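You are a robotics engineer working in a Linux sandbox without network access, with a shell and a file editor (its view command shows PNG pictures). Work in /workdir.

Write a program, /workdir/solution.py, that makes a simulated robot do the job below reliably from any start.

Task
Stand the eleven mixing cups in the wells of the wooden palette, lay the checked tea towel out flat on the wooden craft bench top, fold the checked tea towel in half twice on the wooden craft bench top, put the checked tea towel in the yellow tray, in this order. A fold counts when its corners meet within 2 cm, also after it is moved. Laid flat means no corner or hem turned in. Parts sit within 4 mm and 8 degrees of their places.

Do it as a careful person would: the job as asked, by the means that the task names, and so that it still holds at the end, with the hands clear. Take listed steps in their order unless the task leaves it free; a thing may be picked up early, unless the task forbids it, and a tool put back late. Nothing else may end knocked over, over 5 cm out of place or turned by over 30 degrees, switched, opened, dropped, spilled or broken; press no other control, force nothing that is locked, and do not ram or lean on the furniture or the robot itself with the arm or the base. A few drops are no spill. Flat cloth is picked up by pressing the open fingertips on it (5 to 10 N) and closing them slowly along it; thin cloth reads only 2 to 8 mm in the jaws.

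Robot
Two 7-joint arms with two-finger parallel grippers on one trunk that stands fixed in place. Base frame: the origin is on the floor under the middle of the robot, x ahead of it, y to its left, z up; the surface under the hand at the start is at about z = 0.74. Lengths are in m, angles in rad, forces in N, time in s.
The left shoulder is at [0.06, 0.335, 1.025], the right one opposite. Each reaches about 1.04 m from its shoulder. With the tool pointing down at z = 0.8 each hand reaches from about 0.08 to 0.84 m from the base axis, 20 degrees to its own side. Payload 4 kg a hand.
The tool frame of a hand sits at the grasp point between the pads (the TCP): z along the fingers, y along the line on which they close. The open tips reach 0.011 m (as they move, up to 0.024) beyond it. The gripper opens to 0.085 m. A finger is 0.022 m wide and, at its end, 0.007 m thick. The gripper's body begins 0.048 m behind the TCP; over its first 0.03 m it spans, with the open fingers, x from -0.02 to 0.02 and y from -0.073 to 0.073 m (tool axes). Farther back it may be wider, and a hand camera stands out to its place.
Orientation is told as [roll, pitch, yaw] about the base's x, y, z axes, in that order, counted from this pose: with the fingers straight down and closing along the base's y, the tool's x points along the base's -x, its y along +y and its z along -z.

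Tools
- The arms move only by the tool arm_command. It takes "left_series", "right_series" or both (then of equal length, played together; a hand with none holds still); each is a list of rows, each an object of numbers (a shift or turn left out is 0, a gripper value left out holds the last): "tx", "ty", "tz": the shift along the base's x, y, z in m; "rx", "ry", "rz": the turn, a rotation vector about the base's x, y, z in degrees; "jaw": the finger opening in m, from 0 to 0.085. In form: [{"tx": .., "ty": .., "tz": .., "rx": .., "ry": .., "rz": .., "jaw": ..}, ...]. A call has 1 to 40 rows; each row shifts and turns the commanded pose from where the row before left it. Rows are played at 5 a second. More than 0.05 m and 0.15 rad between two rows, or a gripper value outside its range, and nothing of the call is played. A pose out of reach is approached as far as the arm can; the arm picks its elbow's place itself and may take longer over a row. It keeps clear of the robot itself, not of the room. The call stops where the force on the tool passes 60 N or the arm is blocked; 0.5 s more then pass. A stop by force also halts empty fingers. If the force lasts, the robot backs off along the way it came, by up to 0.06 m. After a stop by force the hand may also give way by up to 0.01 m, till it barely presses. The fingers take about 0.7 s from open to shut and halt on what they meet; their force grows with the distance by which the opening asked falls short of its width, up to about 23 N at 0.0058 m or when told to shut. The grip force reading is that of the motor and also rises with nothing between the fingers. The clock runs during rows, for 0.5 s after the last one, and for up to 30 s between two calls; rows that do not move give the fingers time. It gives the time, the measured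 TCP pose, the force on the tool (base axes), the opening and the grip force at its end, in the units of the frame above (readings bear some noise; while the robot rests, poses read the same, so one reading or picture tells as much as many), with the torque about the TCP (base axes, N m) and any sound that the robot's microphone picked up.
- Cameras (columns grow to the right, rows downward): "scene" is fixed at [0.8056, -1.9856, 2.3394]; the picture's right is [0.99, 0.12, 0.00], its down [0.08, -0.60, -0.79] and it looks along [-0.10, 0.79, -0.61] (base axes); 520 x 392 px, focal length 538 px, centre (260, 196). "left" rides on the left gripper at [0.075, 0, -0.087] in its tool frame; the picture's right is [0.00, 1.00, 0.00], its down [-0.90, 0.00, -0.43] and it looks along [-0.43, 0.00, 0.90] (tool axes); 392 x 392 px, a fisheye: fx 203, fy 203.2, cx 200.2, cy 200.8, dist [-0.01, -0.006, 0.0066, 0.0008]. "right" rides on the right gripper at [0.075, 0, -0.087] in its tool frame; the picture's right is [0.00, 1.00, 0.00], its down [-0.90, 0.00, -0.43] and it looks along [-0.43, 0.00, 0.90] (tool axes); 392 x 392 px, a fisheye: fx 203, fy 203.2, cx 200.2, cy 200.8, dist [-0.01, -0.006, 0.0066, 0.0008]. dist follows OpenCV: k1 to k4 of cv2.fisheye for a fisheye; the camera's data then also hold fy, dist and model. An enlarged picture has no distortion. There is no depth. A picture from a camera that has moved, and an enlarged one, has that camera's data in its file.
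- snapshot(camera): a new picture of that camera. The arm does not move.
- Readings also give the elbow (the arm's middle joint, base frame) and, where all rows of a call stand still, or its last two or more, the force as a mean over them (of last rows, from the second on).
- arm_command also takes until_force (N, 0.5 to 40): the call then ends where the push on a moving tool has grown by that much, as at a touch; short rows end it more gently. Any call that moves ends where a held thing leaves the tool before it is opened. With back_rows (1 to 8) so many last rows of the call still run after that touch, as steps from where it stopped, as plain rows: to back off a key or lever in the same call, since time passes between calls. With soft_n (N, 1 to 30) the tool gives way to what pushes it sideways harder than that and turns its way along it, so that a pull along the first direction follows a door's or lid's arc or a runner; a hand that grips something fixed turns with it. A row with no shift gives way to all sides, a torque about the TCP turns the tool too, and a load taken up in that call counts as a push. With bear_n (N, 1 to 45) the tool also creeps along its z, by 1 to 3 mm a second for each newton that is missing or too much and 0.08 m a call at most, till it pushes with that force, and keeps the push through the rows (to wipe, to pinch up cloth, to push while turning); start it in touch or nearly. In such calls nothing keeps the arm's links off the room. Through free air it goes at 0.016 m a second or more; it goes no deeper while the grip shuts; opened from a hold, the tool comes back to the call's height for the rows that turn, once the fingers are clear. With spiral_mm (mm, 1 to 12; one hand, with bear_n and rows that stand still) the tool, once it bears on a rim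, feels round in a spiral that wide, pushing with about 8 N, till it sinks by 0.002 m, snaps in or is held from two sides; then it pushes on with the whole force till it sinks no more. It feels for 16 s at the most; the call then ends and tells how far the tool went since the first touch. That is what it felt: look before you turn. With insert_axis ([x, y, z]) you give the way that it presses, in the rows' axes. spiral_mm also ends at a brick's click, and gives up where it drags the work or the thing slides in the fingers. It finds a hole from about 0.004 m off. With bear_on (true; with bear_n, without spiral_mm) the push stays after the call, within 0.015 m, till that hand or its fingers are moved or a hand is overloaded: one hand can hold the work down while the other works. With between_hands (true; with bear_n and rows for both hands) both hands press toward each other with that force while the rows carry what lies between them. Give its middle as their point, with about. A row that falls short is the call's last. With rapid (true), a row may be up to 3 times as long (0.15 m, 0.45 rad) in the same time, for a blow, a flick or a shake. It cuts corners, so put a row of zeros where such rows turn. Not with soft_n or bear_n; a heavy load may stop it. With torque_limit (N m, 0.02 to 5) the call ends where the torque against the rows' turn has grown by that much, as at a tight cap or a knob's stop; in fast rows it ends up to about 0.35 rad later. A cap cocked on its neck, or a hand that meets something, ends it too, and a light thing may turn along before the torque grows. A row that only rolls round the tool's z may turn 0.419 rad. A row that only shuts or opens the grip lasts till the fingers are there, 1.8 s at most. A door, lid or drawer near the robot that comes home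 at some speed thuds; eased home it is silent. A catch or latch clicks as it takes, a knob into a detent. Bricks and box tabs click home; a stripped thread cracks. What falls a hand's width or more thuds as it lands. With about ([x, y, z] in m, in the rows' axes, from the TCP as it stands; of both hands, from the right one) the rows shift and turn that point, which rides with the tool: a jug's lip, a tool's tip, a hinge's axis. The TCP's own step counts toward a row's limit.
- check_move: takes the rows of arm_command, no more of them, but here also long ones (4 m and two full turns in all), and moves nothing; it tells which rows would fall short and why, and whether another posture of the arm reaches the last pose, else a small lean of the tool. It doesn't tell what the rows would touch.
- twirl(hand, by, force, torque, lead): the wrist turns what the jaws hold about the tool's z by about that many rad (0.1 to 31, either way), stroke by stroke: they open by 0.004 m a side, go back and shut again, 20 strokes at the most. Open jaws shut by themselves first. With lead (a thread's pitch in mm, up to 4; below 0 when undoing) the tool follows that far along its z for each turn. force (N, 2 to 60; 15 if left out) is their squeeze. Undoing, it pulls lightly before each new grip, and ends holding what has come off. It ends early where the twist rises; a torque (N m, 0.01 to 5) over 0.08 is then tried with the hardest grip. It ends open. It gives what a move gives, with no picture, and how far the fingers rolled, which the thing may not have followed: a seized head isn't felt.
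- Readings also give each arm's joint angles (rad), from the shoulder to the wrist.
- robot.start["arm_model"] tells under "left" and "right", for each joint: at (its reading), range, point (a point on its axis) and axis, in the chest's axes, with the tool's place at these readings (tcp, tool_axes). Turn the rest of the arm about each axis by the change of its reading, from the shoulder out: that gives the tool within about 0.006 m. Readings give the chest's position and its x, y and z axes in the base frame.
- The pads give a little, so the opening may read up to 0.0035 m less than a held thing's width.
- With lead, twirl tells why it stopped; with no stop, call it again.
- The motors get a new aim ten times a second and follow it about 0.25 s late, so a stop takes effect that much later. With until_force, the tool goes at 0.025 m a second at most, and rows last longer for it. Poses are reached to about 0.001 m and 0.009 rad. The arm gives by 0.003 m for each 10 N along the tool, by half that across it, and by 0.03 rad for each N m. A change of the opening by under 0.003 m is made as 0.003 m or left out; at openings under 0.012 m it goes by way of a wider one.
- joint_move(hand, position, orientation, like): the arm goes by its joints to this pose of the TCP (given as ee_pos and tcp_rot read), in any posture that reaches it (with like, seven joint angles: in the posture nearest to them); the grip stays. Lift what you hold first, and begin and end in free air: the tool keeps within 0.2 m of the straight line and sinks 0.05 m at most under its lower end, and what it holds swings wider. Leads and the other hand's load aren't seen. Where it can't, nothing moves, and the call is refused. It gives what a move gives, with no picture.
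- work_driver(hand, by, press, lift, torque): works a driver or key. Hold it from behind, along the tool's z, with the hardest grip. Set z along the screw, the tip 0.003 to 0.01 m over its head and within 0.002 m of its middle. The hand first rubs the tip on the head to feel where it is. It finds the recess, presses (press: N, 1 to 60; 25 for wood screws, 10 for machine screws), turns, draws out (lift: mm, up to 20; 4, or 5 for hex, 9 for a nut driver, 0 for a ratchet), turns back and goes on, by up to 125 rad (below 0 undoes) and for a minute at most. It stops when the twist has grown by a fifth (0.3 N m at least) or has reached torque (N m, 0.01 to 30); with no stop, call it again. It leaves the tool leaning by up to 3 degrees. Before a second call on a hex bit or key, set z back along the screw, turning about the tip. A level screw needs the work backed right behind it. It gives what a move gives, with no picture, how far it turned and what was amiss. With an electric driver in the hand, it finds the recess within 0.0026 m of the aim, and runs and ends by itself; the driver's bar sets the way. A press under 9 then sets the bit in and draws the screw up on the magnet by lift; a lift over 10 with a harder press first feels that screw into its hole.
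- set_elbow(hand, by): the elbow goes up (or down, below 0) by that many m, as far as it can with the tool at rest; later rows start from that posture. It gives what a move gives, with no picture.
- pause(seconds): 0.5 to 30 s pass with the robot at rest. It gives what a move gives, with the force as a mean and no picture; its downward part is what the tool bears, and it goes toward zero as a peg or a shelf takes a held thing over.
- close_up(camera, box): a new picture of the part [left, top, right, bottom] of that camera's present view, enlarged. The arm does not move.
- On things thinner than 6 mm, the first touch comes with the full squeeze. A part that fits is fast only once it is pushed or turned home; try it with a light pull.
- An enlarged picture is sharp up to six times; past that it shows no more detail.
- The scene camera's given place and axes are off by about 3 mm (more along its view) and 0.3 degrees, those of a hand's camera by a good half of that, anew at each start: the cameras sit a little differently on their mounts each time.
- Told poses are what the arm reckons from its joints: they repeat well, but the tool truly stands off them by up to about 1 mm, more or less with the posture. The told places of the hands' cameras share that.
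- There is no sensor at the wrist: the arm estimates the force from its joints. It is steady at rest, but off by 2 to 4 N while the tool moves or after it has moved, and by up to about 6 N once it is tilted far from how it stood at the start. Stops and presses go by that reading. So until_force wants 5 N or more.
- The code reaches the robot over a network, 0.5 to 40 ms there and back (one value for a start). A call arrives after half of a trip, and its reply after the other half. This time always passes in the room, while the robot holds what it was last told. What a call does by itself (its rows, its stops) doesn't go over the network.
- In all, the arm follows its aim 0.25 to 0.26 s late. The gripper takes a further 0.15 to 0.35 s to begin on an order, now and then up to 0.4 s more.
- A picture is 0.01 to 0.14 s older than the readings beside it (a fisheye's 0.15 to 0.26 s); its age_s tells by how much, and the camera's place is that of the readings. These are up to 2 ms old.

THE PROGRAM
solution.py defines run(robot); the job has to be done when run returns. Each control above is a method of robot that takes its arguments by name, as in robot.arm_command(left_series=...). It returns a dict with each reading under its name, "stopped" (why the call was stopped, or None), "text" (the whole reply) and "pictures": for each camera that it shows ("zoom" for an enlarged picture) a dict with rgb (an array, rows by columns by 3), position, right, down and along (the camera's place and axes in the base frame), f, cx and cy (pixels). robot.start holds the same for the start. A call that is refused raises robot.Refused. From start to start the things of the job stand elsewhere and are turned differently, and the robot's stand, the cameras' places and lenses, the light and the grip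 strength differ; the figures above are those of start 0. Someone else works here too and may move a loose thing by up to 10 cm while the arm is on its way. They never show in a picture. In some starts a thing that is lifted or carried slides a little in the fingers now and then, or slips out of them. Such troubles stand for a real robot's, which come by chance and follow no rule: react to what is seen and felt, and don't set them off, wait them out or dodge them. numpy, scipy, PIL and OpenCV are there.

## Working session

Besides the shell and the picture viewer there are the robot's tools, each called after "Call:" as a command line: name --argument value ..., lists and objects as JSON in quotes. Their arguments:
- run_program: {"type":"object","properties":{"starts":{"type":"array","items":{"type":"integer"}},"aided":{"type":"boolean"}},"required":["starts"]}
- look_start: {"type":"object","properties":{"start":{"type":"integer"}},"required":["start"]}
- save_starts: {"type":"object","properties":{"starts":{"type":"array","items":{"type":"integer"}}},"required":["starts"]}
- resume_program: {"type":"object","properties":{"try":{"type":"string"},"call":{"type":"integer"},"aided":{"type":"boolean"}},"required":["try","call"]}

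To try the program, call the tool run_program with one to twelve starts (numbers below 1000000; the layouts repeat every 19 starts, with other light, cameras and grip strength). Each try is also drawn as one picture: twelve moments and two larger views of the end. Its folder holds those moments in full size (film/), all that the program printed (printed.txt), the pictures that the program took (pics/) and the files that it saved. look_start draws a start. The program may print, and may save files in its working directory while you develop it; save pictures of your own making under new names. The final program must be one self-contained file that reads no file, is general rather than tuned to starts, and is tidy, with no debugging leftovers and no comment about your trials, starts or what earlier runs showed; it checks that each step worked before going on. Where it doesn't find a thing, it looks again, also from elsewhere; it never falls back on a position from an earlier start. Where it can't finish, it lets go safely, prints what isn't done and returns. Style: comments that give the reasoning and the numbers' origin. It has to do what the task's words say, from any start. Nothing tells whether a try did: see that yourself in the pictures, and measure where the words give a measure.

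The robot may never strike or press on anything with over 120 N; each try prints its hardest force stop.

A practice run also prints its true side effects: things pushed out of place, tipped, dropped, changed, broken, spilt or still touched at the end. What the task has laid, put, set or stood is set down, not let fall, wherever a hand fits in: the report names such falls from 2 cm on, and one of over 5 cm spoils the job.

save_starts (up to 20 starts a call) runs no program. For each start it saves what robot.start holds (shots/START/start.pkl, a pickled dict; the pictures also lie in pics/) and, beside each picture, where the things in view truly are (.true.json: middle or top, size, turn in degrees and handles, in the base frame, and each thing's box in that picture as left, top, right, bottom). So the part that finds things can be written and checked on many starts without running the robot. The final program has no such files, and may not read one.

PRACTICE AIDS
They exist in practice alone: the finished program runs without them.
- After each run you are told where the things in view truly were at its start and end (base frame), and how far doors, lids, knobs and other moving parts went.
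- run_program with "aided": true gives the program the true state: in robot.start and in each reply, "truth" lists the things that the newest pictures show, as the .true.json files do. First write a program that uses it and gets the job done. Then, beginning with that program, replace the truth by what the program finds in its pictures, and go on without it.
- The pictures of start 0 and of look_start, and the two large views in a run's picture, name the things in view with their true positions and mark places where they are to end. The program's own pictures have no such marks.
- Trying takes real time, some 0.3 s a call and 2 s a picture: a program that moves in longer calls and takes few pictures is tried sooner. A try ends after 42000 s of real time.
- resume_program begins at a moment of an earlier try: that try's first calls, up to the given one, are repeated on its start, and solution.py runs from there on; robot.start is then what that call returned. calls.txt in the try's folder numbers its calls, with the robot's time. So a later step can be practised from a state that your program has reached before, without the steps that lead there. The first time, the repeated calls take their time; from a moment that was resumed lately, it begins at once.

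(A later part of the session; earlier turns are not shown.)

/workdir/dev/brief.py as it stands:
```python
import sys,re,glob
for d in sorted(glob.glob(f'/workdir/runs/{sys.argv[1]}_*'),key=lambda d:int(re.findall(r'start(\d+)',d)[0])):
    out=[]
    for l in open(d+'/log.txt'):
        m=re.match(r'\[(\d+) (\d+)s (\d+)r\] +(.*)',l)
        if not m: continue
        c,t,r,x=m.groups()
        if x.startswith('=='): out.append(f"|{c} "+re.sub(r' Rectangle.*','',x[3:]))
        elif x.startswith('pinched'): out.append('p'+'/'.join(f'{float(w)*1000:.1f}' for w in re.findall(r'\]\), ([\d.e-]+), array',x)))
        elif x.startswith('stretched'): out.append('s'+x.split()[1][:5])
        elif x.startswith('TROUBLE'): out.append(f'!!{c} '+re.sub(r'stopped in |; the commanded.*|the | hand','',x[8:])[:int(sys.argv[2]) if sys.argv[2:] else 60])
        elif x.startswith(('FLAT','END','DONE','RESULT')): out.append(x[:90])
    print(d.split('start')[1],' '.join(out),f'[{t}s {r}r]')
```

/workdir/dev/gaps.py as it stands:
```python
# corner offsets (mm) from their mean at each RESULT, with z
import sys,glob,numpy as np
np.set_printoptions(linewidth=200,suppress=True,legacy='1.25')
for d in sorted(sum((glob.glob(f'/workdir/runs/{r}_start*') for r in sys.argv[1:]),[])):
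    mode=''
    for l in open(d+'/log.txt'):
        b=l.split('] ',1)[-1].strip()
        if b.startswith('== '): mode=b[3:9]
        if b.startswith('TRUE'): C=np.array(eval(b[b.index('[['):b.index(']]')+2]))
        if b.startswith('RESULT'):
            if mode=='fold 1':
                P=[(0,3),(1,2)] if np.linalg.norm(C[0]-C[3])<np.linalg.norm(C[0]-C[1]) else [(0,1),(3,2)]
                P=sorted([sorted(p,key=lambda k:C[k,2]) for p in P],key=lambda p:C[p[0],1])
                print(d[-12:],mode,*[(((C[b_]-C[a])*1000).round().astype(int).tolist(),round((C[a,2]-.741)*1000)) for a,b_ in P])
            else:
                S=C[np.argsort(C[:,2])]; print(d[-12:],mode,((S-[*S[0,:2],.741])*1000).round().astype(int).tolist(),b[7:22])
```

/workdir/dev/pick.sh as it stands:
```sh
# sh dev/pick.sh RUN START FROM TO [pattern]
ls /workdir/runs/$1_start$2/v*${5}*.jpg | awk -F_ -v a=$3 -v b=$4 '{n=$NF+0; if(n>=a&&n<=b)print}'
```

```bash
cd /workdir && for d in runs/027_*; do echo "=== $d"; grep -E "VARIANT|GAP|== fold|pinched|lifted|ridge" $d/log.txt | awk '/== fold 2/{f=1} f{print} /GAP/{if(!f)print; f=0}' | cut -c1-260; done
```

```text
=== runs/027_start588
=== runs/027_start609
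[166 252s 2741r] == fold 2 [-0.0048  0.0025]
[166 252s 2741r]   VARIANT w2 0.064
[167 252s 2743r]   ridge [('left', array([ 0.5284, -0.038 ]), 0, 0), ('right', array([ 0.3982, -0.038 ]), 180, -10)]
[170 268s 2919r] pinched [('left', array([ 0.5284, -0.038 ]), 0.0031, array([0.4, 1.9, 8.7]), 0.7665), ('right', array([ 0.3982, -0.038 ]), 0.0043, array([0.7, 2.1, 9.1]), 0.7684)]
[171 269s 2938r]   lifted [0.0031, 0.0043]
[199 299s 3217r]   VARIANT tipw 0.055
[204 319s 3461r] pinched [('left', array([ 0.4042, -0.0813]), 0.0043, array([-0.9, -1.9,  8.8]), 0.7684)]
[205 320s 3478r]   lifted [0.0031]
[225 348s 3900r]   VARIANT tipw 0.055
[231 363s 4123r] pinched [('right', array([ 0.592 , -0.0754]), 0.0039, array([-0.7,  1.2,  9.5]), 0.7685)]
[232 364s 4145r]   lifted [0.0035]
=== runs/027_start610
=== runs/027_start612
[138 216s 2621r] == fold 2 [-0.0037 -0.0011]
[138 216s 2621r]   VARIANT w2 0.064
[139 216s 2623r]   ridge [('left', array([ 0.532 , -0.0381]), 0, 0), ('right', array([ 0.4018, -0.0381]), 180, -10)]
[142 230s 2732r] pinched [('left', array([ 0.532 , -0.0381]), 0.0099, array([-0.8,  0.5,  9. ]), 0.7664), ('right', array([ 0.4018, -0.0381]), 0.0044, array([-0.9, -2.1,  9.2]), 0.7674)]
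[143 231s 2759r]   lifted [0.0035, 0.0044]
[182 277s 3050r]   VARIANT depth3 0.03
[183 277s 3053r]   ridge [('left', array([ 0.5343, -0.0017]), -3, 0), ('right', array([0.4052, 0.0041]), 177, -10)]
=== runs/027_start613
=== runs/027_start614
[124 192s 2362r] == fold 2 [-0.0031  0.0059]
[124 192s 2362r]   VARIANT w2 0.064
[125 192s 2365r]   ridge [('left', array([ 0.5379, -0.0131]), 1, 0), ('right', array([ 0.4077, -0.0158]), 181, -10)]
[128 209s 2583r] pinched [('left', array([ 0.5379, -0.0131]), 0.004, array([0.5, 0.7, 9.9]), 0.7659), ('right', array([ 0.4077, -0.0158]), 0.0044, array([ 0.4, -0.5,  9.2]), 0.7671)]
[129 210s 2612r]   lifted [0.0035, 0.0044]
[168 253s 2849r]   VARIANT depth3 0.03
[169 253s 2851r]   ridge [('left', array([0.5389, 0.0452]), 0, 0), ('right', array([0.4097, 0.0452]), 180, -10)]
=== runs/027_start616
[199 309s 3626r] == fold 2 [-0.0042  0.002 ]
[199 309s 3626r]   VARIANT w2 0.064
[200 309s 3628r]   ridge [('left', array([ 0.5357, -0.036 ]), 0, 0), ('right', array([ 0.4055, -0.036 ]), 180, -10)]
[203 325s 3913r] pinched [('left', array([ 0.5357, -0.036 ]), 0.0095, array([-1.9,  1.6, 10. ]), 0.7666), ('right', array([ 0.4055, -0.036 ]), 0.0065, array([ 1.4, -1.8, 10.8]), 0.7676)]
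[204 326s 3954r]   lifted [0.0061, 0.0034]
=== runs/027_start617
[209 300s 2917r] == fold 2 [-0.0046 -0.0013]
[209 300s 2917r]   VARIANT w2 0.064
[210 300s 2920r]   ridge [('left', array([ 0.5126, -0.0415]), 0, 0), ('right', array([ 0.3824, -0.0405]), 180, -10)]
[213 317s 3124r] pinched [('left', array([ 0.5126, -0.0415]), 0.0047, array([-0.5,  0.1,  8.7]), 0.766), ('right', array([ 0.3824, -0.0405]), 0.004, array([ 2.7, -1.4,  9.3]), 0.7679)]
[214 318s 3141r]   lifted [0.004, 0.0035]
[241 348s 3443r]   VARIANT tipw 0.04
[246 364s 3616r] pinched [('left', array([ 0.3867, -0.082 ]), 0.0032, array([ 0.4, -0.7,  9. ]), 0.7681)]
[247 365s 3635r]   lifted [0.0027]
[260 394s 4158r] pinched [('right', array([0.5744, 0.0006]), 0.004, array([-2.4,  0.5,  9.2]), 0.7662)]
[261 396s 4180r]   lifted [0.0027]
[263 402s 4274r]   VARIANT lay 2
=== runs/027_start619
[149 220s 2328r] == fold 2 [-0.0048  0.0036]
[149 220s 2328r]   VARIANT w2 0.07
[150 220s 2331r]   ridge [('left', array([ 0.5119, -0.0366]), 0, 0), ('right', array([ 0.3817, -0.0372]), 180, -10)]
[153 229s 2401r] pinched [('left', array([ 0.5119, -0.0366]), 0.0552, array([-2.4,  1.1, -1.2]), 0.7622), ('right', array([ 0.3817, -0.0372]), 0.0524, array([-0.3, -0.1,  3.8]), 0.7636)]
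[154 230s 2415r]   lifted [0.0552, 0.0547]
[185 263s 2547r]   VARIANT tipw 0.04
[190 279s 2682r] pinched [('right', array([ 0.5209, -0.1431]), 0.0044, array([-1.2, -1.1,  9.8]), 0.7661)]
[191 280s 2693r]   lifted [0.0032]
[204 309s 3121r] pinched [('left', array([ 0.4476, -0.1691]), 0.0069, array([0.5, 0.9, 9.1]), 0.767)]
[205 312s 3160r]   lifted [0.0048]
[207 318s 3290r]   VARIANT lay 2
[221 340s 3510r] pinched [('left', array([0.6776, 0.0446]), 0.0053, array([1. , 0.8, 8.6]), 0.7656), ('right', array([ 0.5717, -0.1326]), 0.0023, array([-1.3,  1.6,  9.4]), 0.7661)]
[222 342s 3528r]   lifted [0.0053, 0.0023]
[224 348s 3624r]   VARIANT lay 2
[234 360s 3823r]   VARIANT tipw 0.055
[240 376s 4029r] pinched [('right', array([ 0.5146, -0.0641]), 0.0032, array([-1.9, -1.1,  8.9]), 0.7658)]
[241 377s 4050r]   lifted [0.0028]
[254 405s 4491r] pinched [('left', array([ 0.5334, -0.0736]), 0.0028, array([-1.5,  2.6,  9.6]), 0.7658)]
[255 406s 4504r]   lifted [0.0023]
[257 414s 4604r]   VARIANT lay 0
=== runs/027_start624
[191 328s 4192r] == fold 2 [-0.0041 -0.0062]
[191 328s 4192r]   VARIANT w2 0.064
[192 328s 4195r]   ridge [('left', array([ 0.5097, -0.0447]), 0, 0), ('right', array([ 0.3795, -0.0447]), 180, -10)]
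[195 342s 4359r] pinched [('left', array([ 0.5097, -0.0447]), 0.0097, array([1.9, 0. , 9.2]), 0.7659), ('right', array([ 0.3795, -0.0447]), 0.0039, array([-1.4,  0.5,  9.9]), 0.7683)]
[196 343s 4380r]   lifted [0.0094, 0.0039]
[235 388s 4679r]   VARIANT depth3 0.03
[236 388s 4682r]   ridge [('left', array([ 0.5164, -0.0577]), -4, 0), ('right', array([ 0.3875, -0.0487]), 176, -10)]
=== runs/027_start626
[228 356s 4044r] == fold 2 [-0.0045  0.0039]
[228 356s 4044r]   VARIANT w2 0.07
[229 356s 4048r]   ridge [('left', array([ 0.5134, -0.0358]), 1, 0), ('right', array([ 0.3832, -0.0369]), 181, -10)]
[232 366s 4149r] pinched [('left', array([ 0.5134, -0.0358]), 0.0589, array([-0.9,  1.6,  3.7]), 0.7612), ('right', array([ 0.3832, -0.0369]), 0.0688, array([-2.2, -1.1, -2.5]), 0.763)]
[233 368s 4168r]   lifted [0.0612, 0.06]
=== runs/027_start633
[213 290s 3084r] == fold 2 [-0.0049  0.0014]
[213 290s 3084r]   VARIANT w2 0.064
[214 290s 3087r]   ridge [('left', array([ 0.5275, -0.0036]), 0, 0), ('right', array([ 0.3973, -0.0036]), 180, -10)]
[217 312s 3395r] pinched [('left', array([ 0.5275, -0.0036]), 0.0048, array([-2.5, -2.6,  9.7]), 0.7666), ('right', array([ 0.3973, -0.0036]), 0.0053, array([ 1.8, -0.7,  8.4]), 0.7682)]
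[218 314s 3430r]   lifted [0.0044, 0.0048]
[257 356s 3748r]   VARIANT depth3 0.03
[258 356s 3750r]   ridge [('left', array([0.5294, 0.053 ]), 0, 0), ('right', array([0.4002, 0.053 ]), 180, -10)]
```

```bash
cd /workdir; grep -E "^\[(15[0-6]) " runs/027_start619/log.txt | cut -c1-300; echo; grep -E "^\[(23[0-4]) " runs/027_start626/log.txt | cut -c1-300; grep -E "^ *(152|153|154)\b" runs/027_start619/calls.txt | cut -c1-900; grep -h '!!' runs/027_*/log.txt | cut -d']' -f2 | cut -c1-120 | sort | uniq -c
```

```text
[150 220s 2331r]   ridge [('left', array([ 0.5119, -0.0366]), 0, 0), ('right', array([ 0.3817, -0.0372]), 180, -10)]
[153 229s 2401r]   !! arm_command stopped in row 9 (left hand): the held thing left the tool; the commanded pose is now the measured one
[153 229s 2401r] pinched [('left', array([ 0.5119, -0.0366]), 0.0552, array([-2.4,  1.1, -1.2]), 0.7622), ('right', array([ 0.3817, -0.0372]), 0.0524, array([-0.3, -0.1,  3.8]), 0.7636)]
[154 230s 2415r]   lifted [0.0552, 0.0547]

[232 366s 4149r]   !! arm_command stopped in row 8 (right hand): the held thing left the tool; the commanded pose is now the measured one
[232 366s 4149r] pinched [('left', array([ 0.5134, -0.0358]), 0.0589, array([-0.9,  1.6,  3.7]), 0.7612), ('right', array([ 0.3832, -0.0369]), 0.0688, array([-2.2, -1.1, -2.5]), 0.763)]
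[233 368s 4168r]   lifted [0.0612, 0.06]
152 225.7 s arm_command
153 228.8 s arm_command
154 230.2 s arm_command
      1    !! arm_command stopped in row 1 (left hand): the held thing left the tool; the commanded pose is now the measured one
      1    !! arm_command stopped in row 10 (left hand): the force on the tool changed by as much as was asked; the commanded po
      2    !! arm_command stopped in row 10 (right hand): the force on the tool changed by as much as was asked; the commanded p
      1    !! arm_command stopped in row 11 (left hand): the force on the tool changed by as much as was asked; the commanded po
      2    !! arm_command stopped in row 12 (left hand): the force on the tool changed by as much as was asked; the commanded po
      1    !! arm_command stopped in row 12 (right hand): the force on the tool changed by as much as was asked; the commanded p
      2    !! arm_command stopped in row 12 (right hand): the held thing left the tool; the commanded pose is now the measured o
      4    !! arm_command stopped in row 13 (left hand): the force on the tool changed by as much as was asked; the commanded po
      1    !! arm_command stopped in row 13 (right hand): the force on the tool changed by as much as was asked; the commanded p
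      1    !! arm_command stopped in row 14 (left hand): the force on the tool changed by as much as was asked; the commanded po
      1    !! arm_command stopped in row 15 (left hand): the force on the tool changed by as much as was asked; the commanded po
      1    !! arm_command stopped in row 15 (right hand): the held thing left the tool; the commanded pose is now the measured o
      2    !! arm_command stopped in row 16 (left hand): the force on the tool changed by as much as was asked; the commanded po
      1    !! arm_command stopped in row 18 (right hand): the force on the tool changed by as much as was asked; the commanded p
      2    !! arm_command stopped in row 19 (left hand): the force on the tool changed by as much as was asked; the commanded po
      1    !! arm_command stopped in row 2 (right hand): it sank and bears again, or is held from two sides; the commanded pose 
      1    !! arm_command stopped in row 2 (right hand): the held thing left the tool; the commanded pose is now the measured on
      1    !! arm_command stopped in row 4 (right hand): the force on the tool changed by as much as was asked; the commanded po
      1    !! arm_command stopped in row 5 (left hand): the force on the tool changed by as much as was asked; the commanded pos
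      2    !! arm_command stopped in row 5 (right hand): the force on the tool changed by as much as was asked; the commanded po
      4    !! arm_command stopped in row 6 (left hand): the force on the tool changed by as much as was asked; the commanded pos
      2    !! arm_command stopped in row 6 (right hand): the force on the tool changed by as much as was asked; the commanded po
      1    !! arm_command stopped in row 7 (left hand): the force on the tool changed by as much as was asked; the commanded pos
      1    !! arm_command stopped in row 7 (right hand): the force on the tool changed by as much as was asked; the commanded po
      1    !! arm_command stopped in row 8 (left hand): the force on the tool changed by as much as was asked; the commanded pos
      1    !! arm_command stopped in row 8 (right hand): the held thing left the tool; the commanded pose is now the measured on
      1    !! arm_command stopped in row 9 (left hand): the held thing left the tool; the commanded pose is now the measured one
      2    !! arm_command stopped in row 9 (right hand): the force on the tool changed by as much as was asked; the commanded po
      1    !! check_move  left hand would fall short: row 2 (row 2: the arm would meet the other arm; short by 0.012 m and 0.035
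      1    !! check_move  left hand would fall short: row 2 (row 2: the arm would meet the other arm; short by 0.014 m and 0.035
      1    !! check_move  left hand would fall short: row 2 (row 2: the arm would meet the other arm; short by 0.038 m and 0.017
      1    !! check_move  left hand would fall short: row 2, 3 (row 2: the arm would meet the other arm; short by 0.035 m and 0.
      1    !! check_move  left hand would fall short: row 2, 3 (row 2: the arm would meet the other arm; short by 0.094 m and 0.
      1    !! check_move  left hand would fall short: row 2, 3 (row 2: the arm would meet the other arm; short by 0.133 m and 0.
      1    !! check_move  left hand would fall short: row 2, 3 (row 2: the arm would meet the other arm; short by 0.175 m and 0.
      1    !! check_move  left hand would fall short: row 2, 3 (row 2: the arm would meet the other arm; short by 0.179 m and 0.
      1    !! check_move  left hand would fall short: row 5 (row 5: the arm would meet the other arm; short by 0.03 m and 0.0 ra
```

```bash
cd /workdir && python3 dev/gaps.py 027 026; python3 dev/flow.py 0.55 $(sh dev/pick.sh 027 609 170 190) / $(sh dev/pick.sh 027 612 142 162) / $(sh dev/pick.sh 027 614 128 148) / $(sh dev/pick.sh 027 616 203 223) / $(sh dev/pick.sh 027 617 213 233) / $(sh dev/pick.sh 027 624 195 215) / $(sh dev/pick.sh 027 633 217 237)
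```

```text
026_start570 fold 1 ([3, 4, 2], 1) ([0, -2, 2], 0)
026_start570 fold 2 [[0, 0, 0], [3, -12, 1], [-1, -15, 4], [7, -9, 5]] [ 6. 10. 16.] s
026_start570 fold 2 [[0, 0, 0], [3, -12, 1], [-1, -15, 4], [7, -9, 5]] [ 6. 10. 16.] s
026_start570 carry [[0, 0, 4], [1, -2, 6], [-2, -13, 8], [6, -12, 9]] [ 3. 12. 14.] s
026_start570 carry [[0, 0, 4], [1, -2, 5], [-1, -13, 8], [7, -11, 9]] [ 2. 12. 14.] s
026_start574 fold 1 ([2, 0, 5], 0) ([0, 3, 6], 0)
026_start574 fold 2 [[0, 0, 0], [-52, 31, 0], [-54, 30, 1], [-47, 22, 4]] [ 2. 11. 62.] s
026_start574 fold 2 [[0, 0, 0], [-52, 31, 0], [-54, 30, 1], [-47, 22, 4]] [ 2. 11. 62.] s
026_start574 carry [[0, 0, 4], [-37, 45, 4], [-37, 37, 5], [-31, 29, 9]] [ 8. 18. 58.] s
026_start574 carry [[0, 0, 4], [-26, 52, 4], [-29, 44, 5], [-25, 36, 9]] [ 9. 17. 58.] s
026_start578 fold 1 ([2, 5, 1], 2) ([-2, -2, 1], 0)
026_start578 fold 2 [[0, 0, 0], [42, -36, 0], [31, -57, 6], [33, -46, 6]] [11. 24. 65.] s
027_start609 fold 1 ([4, 2, 2], 0) ([0, -1, 2], 1)
027_start609 fold 2 [[0, 0, 0], [4, -11, 0], [13, -42, 0], [2, -10, 1]] [ 2. 12. 44.] s
027_start612 fold 1 ([3, -2, 2], 0) ([-1, 2, 2], 0)
027_start612 fold 2 [[0, 0, 0], [15, -17, 2], [8, -11, 2], [18, -18, 5]] [ 4. 13. 26.] s
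027_start612 fold 2 [[0, 0, 0], [15, -17, 2], [8, -11, 2], [18, -18, 5]] [ 4. 13. 26.] s
027_start612 carry [[0, 0, 4], [10, -17, 6], [5, -11, 6], [14, -21, 9]] [ 6. 12. 26.] s
027_start612 carry [[0, 0, 4], [5, -19, 6], [2, -12, 6], [8, -24, 9]] [ 7. 12. 26.] s
027_start614 fold 1 ([-3, 11, 1], 0) ([1, -8, 0], 0)
027_start614 fold 2 [[0, 0, 0], [6, -6, 0], [0, -7, 2], [4, -9, 3]] [ 5.  6. 10.] s
027_start614 fold 2 [[0, 0, 0], [6, -6, 0], [0, -7, 2], [4, -9, 3]] [ 5.  6. 10.] s
027_start614 carry [[0, 0, 5], [5, -1, 5], [1, -4, 7], [7, -13, 7]] [ 5.  5. 15.] s
027_start614 carry [[0, 0, 5], [4, -1, 6], [1, -4, 7], [8, -12, 7]] [ 4.  5. 15.] s
027_start616 fold 1 ([11, 10, 2], 0) ([-1, 1, 2], 0)
027_start616 fold 2 [[0, 0, 0], [3, -8, 0], [-20, -14, 0], [2, -4, 4]] [ 6.  9. 24.] s
027_start617 fold 1 ([-5, -2, 0], 0) ([-7, -2, 0], 0)
027_start617 fold 2 [[0, 0, 0], [-28, 10, 2], [-24, 5, 3], [-27, 7, 4]] [ 4.  6. 30.] s
027_start619 fold 1 ([2, 3, 2], 0) ([0, -3, 2], 0)
027_start619 fold 2 [[0, 0, 0], [-9, -280, 0], [1, -4, 2], [-7, -277, 2]] [4. 5.] share 0
027_start624 fold 1 ([-3, -6, 10], 0) ([2, -20, 11], 0)
027_start624 fold 2 [[0, 0, 0], [-12, -41, 0], [-2, -33, 2], [-6, -31, 14]] [13. 18. 43.] s
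027_start624 fold 2 [[0, 0, 0], [-12, -41, 0], [-2, -33, 2], [-6, -31, 14]] [13. 18. 43.] s
027_start624 carry [[0, 0, 4], [8, -30, 4], [24, -25, 6], [19, -15, 19]] [17. 24. 35.] s
027_start624 carry [[0, 0, 4], [11, -29, 4], [27, -22, 6], [20, -13, 19]] [17. 24. 35.] s
027_start626 fold 1 ([-16, 11, 3], 0) ([0, -9, 0], 0)
027_start626 fold 2 [[0, 0, 0], [2, -9, 0], [55, -297, 0], [38, -287, 3]] [ 9. 20.] share
027_start633 fold 1 ([0, 4, 2], 0) ([-2, 1, 2], 0)
027_start633 fold 2 [[0, 0, 0], [3, -9, 0], [0, -13, 1], [1, -11, 3]] [ 3.  5. 13.] s
027_start633 fold 2 [[0, 0, 0], [3, -9, 0], [0, -13, 1], [1, -11, 3]] [ 3.  5. 13.] s
027_start633 carry [[0, 0, 4], [4, -9, 4], [3, -17, 4], [2, -11, 7]] [ 4.  8. 17.] s
027_start633 carry [[0, 0, 4], [5, -9, 4], [4, -17, 4], [3, -10, 8]] [ 5.  8. 17.] s
(1526, 1291, 3)
```

View /workdir/view/m.jpg

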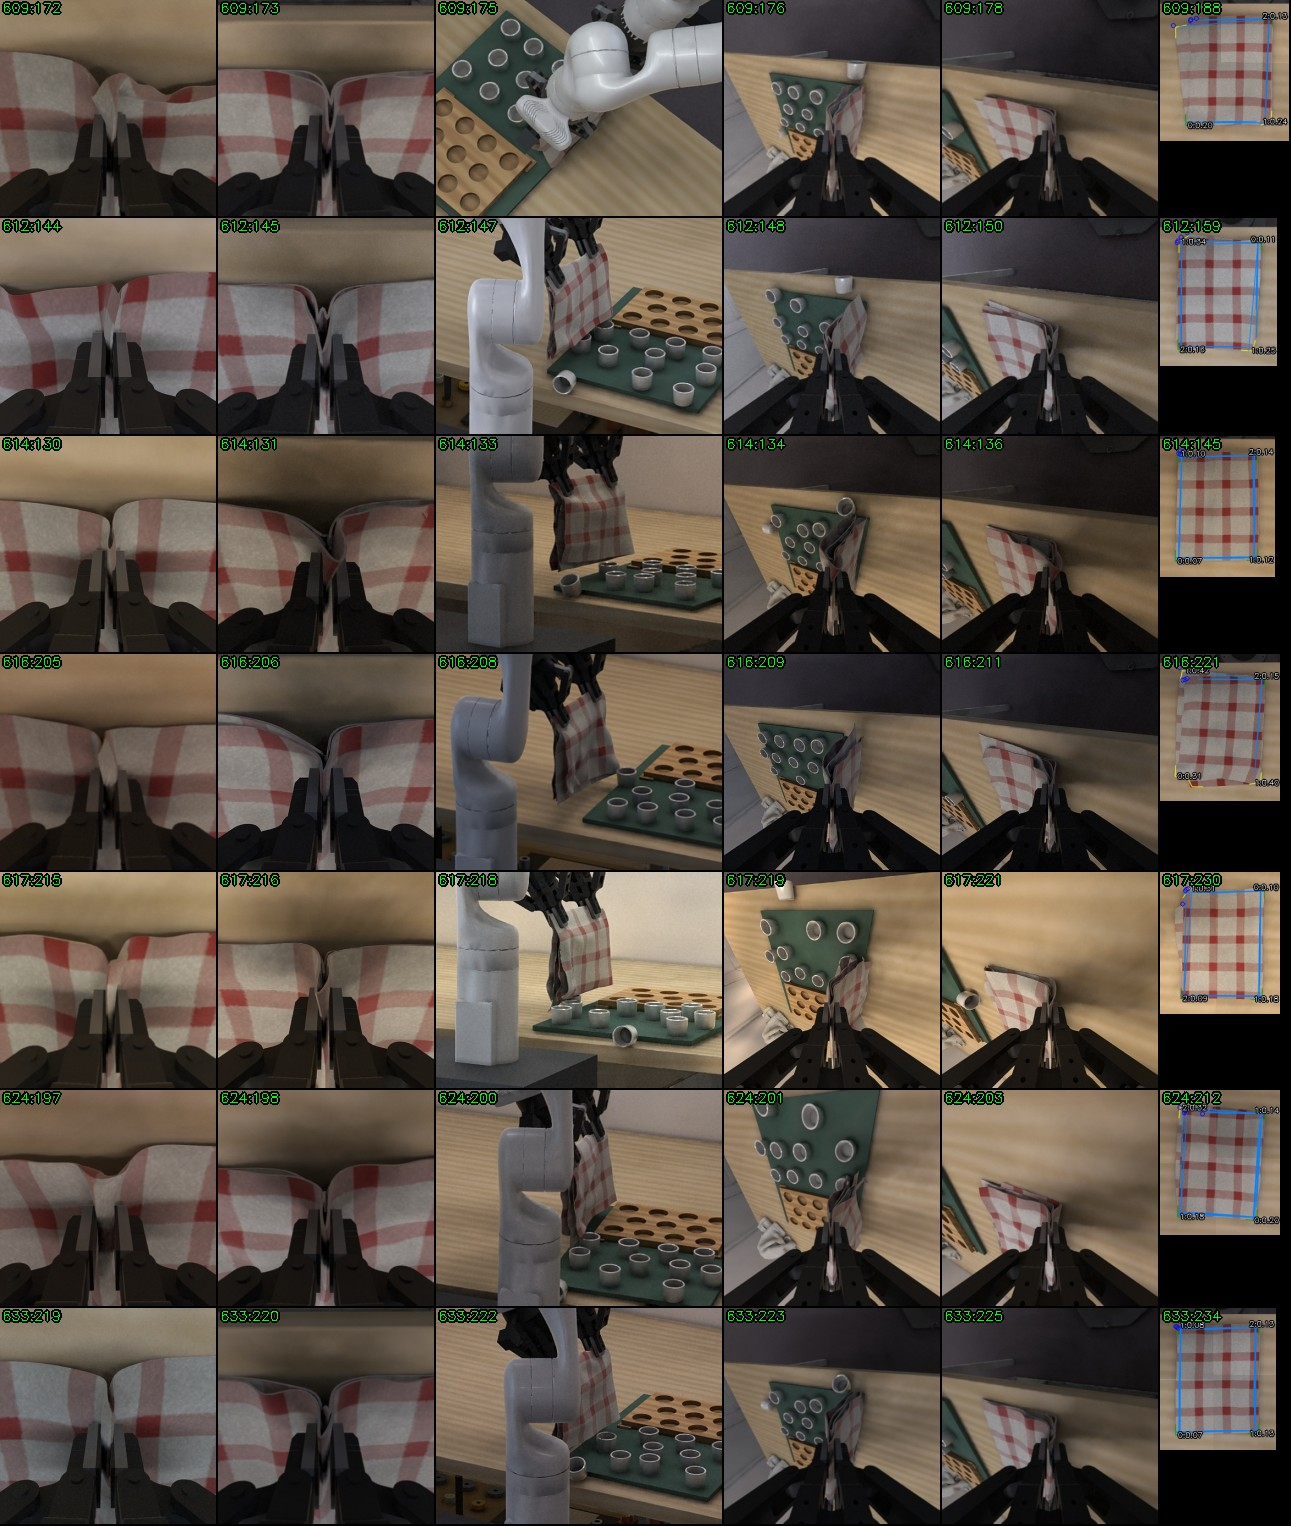

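```bash
cd /workdir
python3 dev/brief.py 027 | cut -c1-900; python3 dev/creases.py 027
```

```text
588 |259 unravel 0 p4.0 p2.5 s0.259 |291 unravel 0 p2.2 p4.3 s0.305 |324 by hem 0.245 -1 [(0.04, 0.049), (0.055, 0.0)] p2.5/4.0 s0.378 |340 unravel 0 p6.1 p4.0 s0.357 END budget [540s 4523r]
609 |43 unravel 0 p0.0 !!48 right holds no cloth |57 unravel 1 p2.3 p2.0 s0.379 |90 by hem 0.306 -1 [(0.04, 0.049), (0.04, 0.049)] p6.6/2.3 |106 smooth 8.0 [ 0.1472 -0.0247] |119 by hem 0.316 1 [(0.04, 0.049), (0.04, 0.049)] p2.7/2.7 |135 smooth 8.0 [-0.0852 -0.0051] FLAT |147 fold 1 89.5284 p3.1/2.0 RESULT [2. 5.] share 0.519 body [4. 5.] box [7. 8.] |166 fold 2 [-0.0048  0.0025] p3.1/4.3 RESULT [ 2. 12. 44.] share 0.29 body [21.  1.] box [33.  5.] !!188 corners of a fold do not meet |199 unravel 0 p4.3 |214 short 3 |225 unravel 0 p3.9 |241 short 3 END budget [392s 4574r]
610 |43 unravel 0 p5.6 p6.0 s0.322 |76 by hem 0.297 -1 [(0.055, 0.0), (0.04, 0.049)] p2.3/4.0 s0.322 |92 unravel 0 p2.0 p2.3 s0.420 |125 by hem 0.292 -1 [(0.055, 0.0), (0.04, 0.049)] p5.6/3.2 s0.309 |142 smooth 7.5 [0.0794 0.    ] |155 smooth 7.5 [0.06 0.  ] |168 by hem 0.311 -1 [(0.04, 0.049), (0.04, 0.049)] p6.4/8.5 |184 smooth 7.5 [0.0754 0.    ] |197 smooth 8.0 [-0.06   -0.0092] |210 by hem 0.317 -1 [(0.04, 0.049), (0.04, 0.049)] p6.8/5.6 |226 smooth 7.5 [0.0837 0.    ] |239 smooth 8.0 [-0.06   -0.0012] |252 by hem 0.297 1 [(0.04, 0.049), (0.04, 0.049)] p6.4/2.3 END budget [394s 4278r]
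612 |43 unravel 0 p0.0 !!48 right holds no cloth |57 unravel 1 p2.4 p4.0 s0.313 |90 by hem 0.295 -1 [(0.055, 0.0), (0.04, 0.049)] p5.9/2.4 s0.309 |107 smooth 8.0 [0.06   0.0012] FLAT |119 fold 1 -90.0 p4.0/2.0 RESULT [3. 4.] share 0.52 body [4. 5.] box [7. 7.] |138 fold 2 [-0.0037 -0.0011] p9.9/4.4 RESULT [ 4. 13. 26.] share 0.264 body [2. 7.] box [ 6. 14.] RESULT [ 4. 13. 26.] share 0.264 body [2. 7.] box [ 5. 15.] |182 carry RESULT [ 6. 12. 26.] share 0.252 body [-0.  3.] box [3. 9.] RESULT [ 7. 12. 26.] share 0.253 body [-0.  3.] box [4. 9.] DONE [330s 3503r]
613 |43 unravel 0 p3.6 p2.3 s0.324 |76 unravel 0 p3.2 p2.3 s0.441 |111 unravel 0 p3.6 p2.3 s0.459 |146 unravel 0 p3.6 p2.3 s0.449 |178 unravel 0 p4.4 p4.4 s0.440 END budget [367s 4675r]
614 |43 unravel 0 p8.4 p4.0 s0.385 |77 by hem 0.284 -1 [(0.04, 0.049), (0.04, 0.049)] p2.4/3.3 |93 smooth 8.0 [ 0.06   -0.0121] FLAT |105 fold 1 -89.6834 p2.0/2.0 RESULT [ 8. 11.] share 0.514 body [2. 4.] box [ 4. 11.] |124 fold 2 [-0.0031  0.0059] p4.0/4.4 RESULT [ 5.  6. 10.] share 0.257 body [3. 1.] box [7. 4.] RESULT [ 5.  6. 10.] share 0.256 body [2. 1.] box [7. 4.] |168 carry RESULT [ 5.  5. 15.] share 0.24 body [-2. -6.] box [-0. -2.] RESULT [ 4.  5. 15.] share 0.24 body [-2. -6.] box [-0. -2.] DONE [304s 3243r]
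616 |43 unravel 0 p6.1 p6.5 s0.250 |75 unravel 0 p5.7 !!81 row 2 (right): held thing left tool |90 unravel 1 p6.1 p2.3 s0.407 |123 by hem 0.265 -1 [(0.04, 0.049), (0.04, 0.049)] p4.9/5.3 |139 smooth 8.0 [ 0.1279 -0.0144] |154 smooth 8.0 [ 0.06   -0.0015] |167 smooth 8.0 [-0.0585 -0.0035] FLAT |179 fold 1 -89.2428 p4.2/1.9 RESULT [ 2. 15.] share 0.519 body [4. 5.] box [6. 7.] |199 fold 2 [-0.0042  0.002 ] p9.5/6.5 RESULT [ 6.  9. 24.] share 0.28 body [10.  7.] box [14. 18.] !!221 corners of a fold do not meet END budget [354s 4294r]
617 |43 unravel 0 p2.0 p6.5 s0.374 |76 by hem 0.307 -1 [(0.055, 0.0), (0.04, 0.049)] p3.2/2.7 s0.319 |93 smooth 6.0 [0.1328 0.0186] |106 by hem 0.289 -1 [(0.055, 0.0), (0.04, 0.049)] p6.7/3.2 s0.307 |123 smooth 8.0 [ 0.0954 -0.0283] |136 by hem 0.319 1 [(0.04, 0.049), (0.04, 0.049)] p3.2/2.7 |152 smooth 8.0 [-0.0627 -0.0028] |165 smooth 8.0 [-0.06    0.0051] |178 smooth 8.0 [ 0.0525 -0.0007] FLAT |190 fold 1 -90.0 p2.0/2.0 RESULT [5. 7.] share 0.515 body [4. 3.] box [6. 8.] |209 fold 2 [-0.0046 -0.0013] p4.7/4.0 RESULT [ 4.  6. 30.] share 0.269 body [8. 2.] box [17.  9.] !!230 corners of a fold do not meet |241 unravel 0 p3.2 p4.0 s0.339 END budget [414s 4400r]
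619 |43 unravel 0 p2.1 p4.4 s0.330 |76 by hem 0.299 -1 [(0.04, 0.049), (0.04, 0.049)] p5.5/3.7 |92 smooth 8.0 [ 0.0784 -0.0099] |105 smooth 8.0 [ 0.06   -0.0019] |118 smooth 8.0 [-0.0584 -0.0055] FLAT |130 fold 1 -89.5626 p3.9/4.4 RESULT [4. 4.] share 0.524 body [5. 6.] box [7. 9.] |149 fold 2 [-0.0048  0.0036] p55.2/52.4 RESULT [4. 5.] share 0.486 body [52. 84.] box [61. 87.] !!174 corners of a fold do not meet |185 unravel 0 p4.4 p6.9 s0.258 |218 by hem 0.21 -1 [(0.055, 0.0), (0.04, 0.049)] p5.3/2.3 s0.236 |234 unravel 0 p3.2 p2.8 s0.448 END budget [432s 4745r]
624 |43 unravel 0 p1.6 !!51 row 12 (right): held thing left tool |60 unravel 1 p6.2 p5.5 s0.285 |94 by hem 0.289 -1 [(0.055, 0.0), (0.04, 0.049)] p5.9/2.3 s0.302 |110 unravel 0 p5.5 p5.1 s0.403 |143 by hem 0.309 -1 [(0.055, 0.0), (0.04, 0.049)] p5.5/2.7 s0.354 |160 smooth 8.0 [0.0871 0.0377] FLAT |172 fold 1 -89.3658 p3.5/3.1 RESULT [12. 23.] share 0.521 body [4. 5.] box [ 6. 12.] |191 fold 2 [-0.0041 -0.0062] p9.7/3.9 RESULT [13. 18. 43.] share 0.271 body [8. 4.] box [12. 12.] RESULT [13. 18. 43.] share 0.272 body [8. 4.] box [12. 12.] |235 carry RESULT [17. 24. 35.] share 0.274 body [9. 4.] box [14. 16.] RESULT [17. 24. 35.] share 0.274 body [9. 4.] box [15. 17.] !!279 corners of a fold do not meet END budget [468s 5239r]
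626 |40 unravel 0 p25.1 p7.6 s0.488 |75 unravel 0 p4.6 |90 short 4 |101 unravel 0 p1.5 !!109 row 15 (right): held thing left tool |118 unravel 1 p4.6 p8.7 s0.416 |152 by hem 0.21 -1 [(0.04, 0.049), (0.04, 0.049)] p3.4/1.9 |168 smooth 6.0 [ 0.0856 -0.0482] |181 by hem 0.321 1 [(0.04, 0.049), (0.04, 0.049)] p4.6/4.6 |197 smooth 8.0 [-0.062  -0.0023] FLAT |209 fold 1 -89.1385 p4.2/4.6 RESULT [ 9. 20.] share 0.515 body [2. 4.] box [ 5. 12.] |228 fold 2 [-0.0045  0.0039] p58.9/68.8 RESULT [ 9. 20.] share 0.495 body [49. 93.] box [ 53. 101.] !!252 corners of a fold do not meet END budget [398s 4302r]
633 |43 unravel 0 p2.7 p2.7 s0.394 |80 by hem 0.257 -1 [(0.04, 0.049), (0.04, 0.049)] p4.4/3.6 |96 smooth 8.0 [ 0.0894 -0.0091] |109 smooth 8.0 [0.06 0.  ] |122 by hem 0.317 1 [(0.04, 0.049), (0.04, 0.049)] p4.8/2.7 |138 smooth 8.0 [-0.0733  0.021 ] |166 by hem 0.324 -1 [(0.04, 0.049), (0.04, 0.049)] p4.1/3.2 |182 smooth 8.0 [ 0.0825 -0.0025] FLAT |194 fold 1 -89.0122 p2.4/2.0 RESULT [3. 4.] share 0.525 body [6. 6.] box [8. 8.] |213 fold 2 [-0.0049  0.0014] p4.8/5.3 RESULT [ 3.  5. 13.] share 0.265 body [6. 4.] box [8. 8.] RESULT [ 3.  5. 13.] share 0.265 body [6. 4.] box [8. 7.] |257 carry RESULT [ 4.  8. 17.] share 0.256 body [3. 1.] box [4. 5.] RESULT [ 5.  8. 17.] share 0.258 body [4. 1.] box [5. 6.] DONE [414s 4359r]
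027 588    -      u75 u34 t36 u51     |   -      u48 u26             |   -      u42 h42 u61         |   -      t36 u70            
027 609  0.15 z 0 h44                 | 0.07 z 0 u46 h40             | 0.11 z 0 h43                 | 0.11 z 0 u63 u70 h42        
027 610  0.13 z 0 u69 h46 h43 h43 h43 | 0.24 z 0 u54 t45 u57 t43 h41 | 0.06 z 6 u42 h45             | 0.30 z 0 u71 u44 h48        
027 612  0.16 z 3 h44                 | 0.14 z 0 u59 t36             | 0.07 z 0 u31                 | 0.06 z 1 u71                
027 613    -      u60 u42 u51 u44 u50 |   -                          |   -      u43 u45 u42 u50     |   -                         
027 614  0.09 z 0 u56                 | 0.06 z 0                     | 0.08 z 0 h59                 | 0.12 z 0 u68 h46            
027 616  0.10 z 0 h46                 | 0.07 z 0 u53 u42             | 0.08 z 0 u22                 | 0.16 z 0 u40 u45 u42        
027 617  0.13 z 3 h43 h43             | 0.09 z 0 u54 t45 t44         | 0.08 z 0 h45                 | 0.09 z 0 u72 h45            
027 619  0.12 z 0 h44                 | 0.06 z 0 u57 h59             | 0.07 z 0                     | 0.07 z 0 u71                
027 624  0.14 z 6 u44 t53 u58 t49     | 0.10 z 6 u25 h38 h38         | 0.09 z 0 u52 h71 u53         | 0.13 z10 u66 u42            
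027 626  0.10 z 0 u74 h42 h43         | 0.12 z 0 u52 u38 h44         | 0.06 z 3 u56 u44             | 0.08 z 3 u50 u47 u49 h37    
027 633  0.11 z 0 u44 h42             | 0.09 z 0 h48                 | 0.13 z 0 h45                 | 0.09 z 0 h39 h38            
```

```bash
cd /workdir && python3 dev/flow.py 0.42 $(sh dev/pick.sh 027 610 0 400 towel) / $(sh dev/pick.sh 027 613 0 400 towel) / $(sh dev/pick.sh 027 616 0 200 towel) / $(sh dev/pick.sh 027 624 0 192 towel) / $(sh dev/pick.sh 027 626 0 229 towel)
```

```text
(1005, 1858, 3)
```

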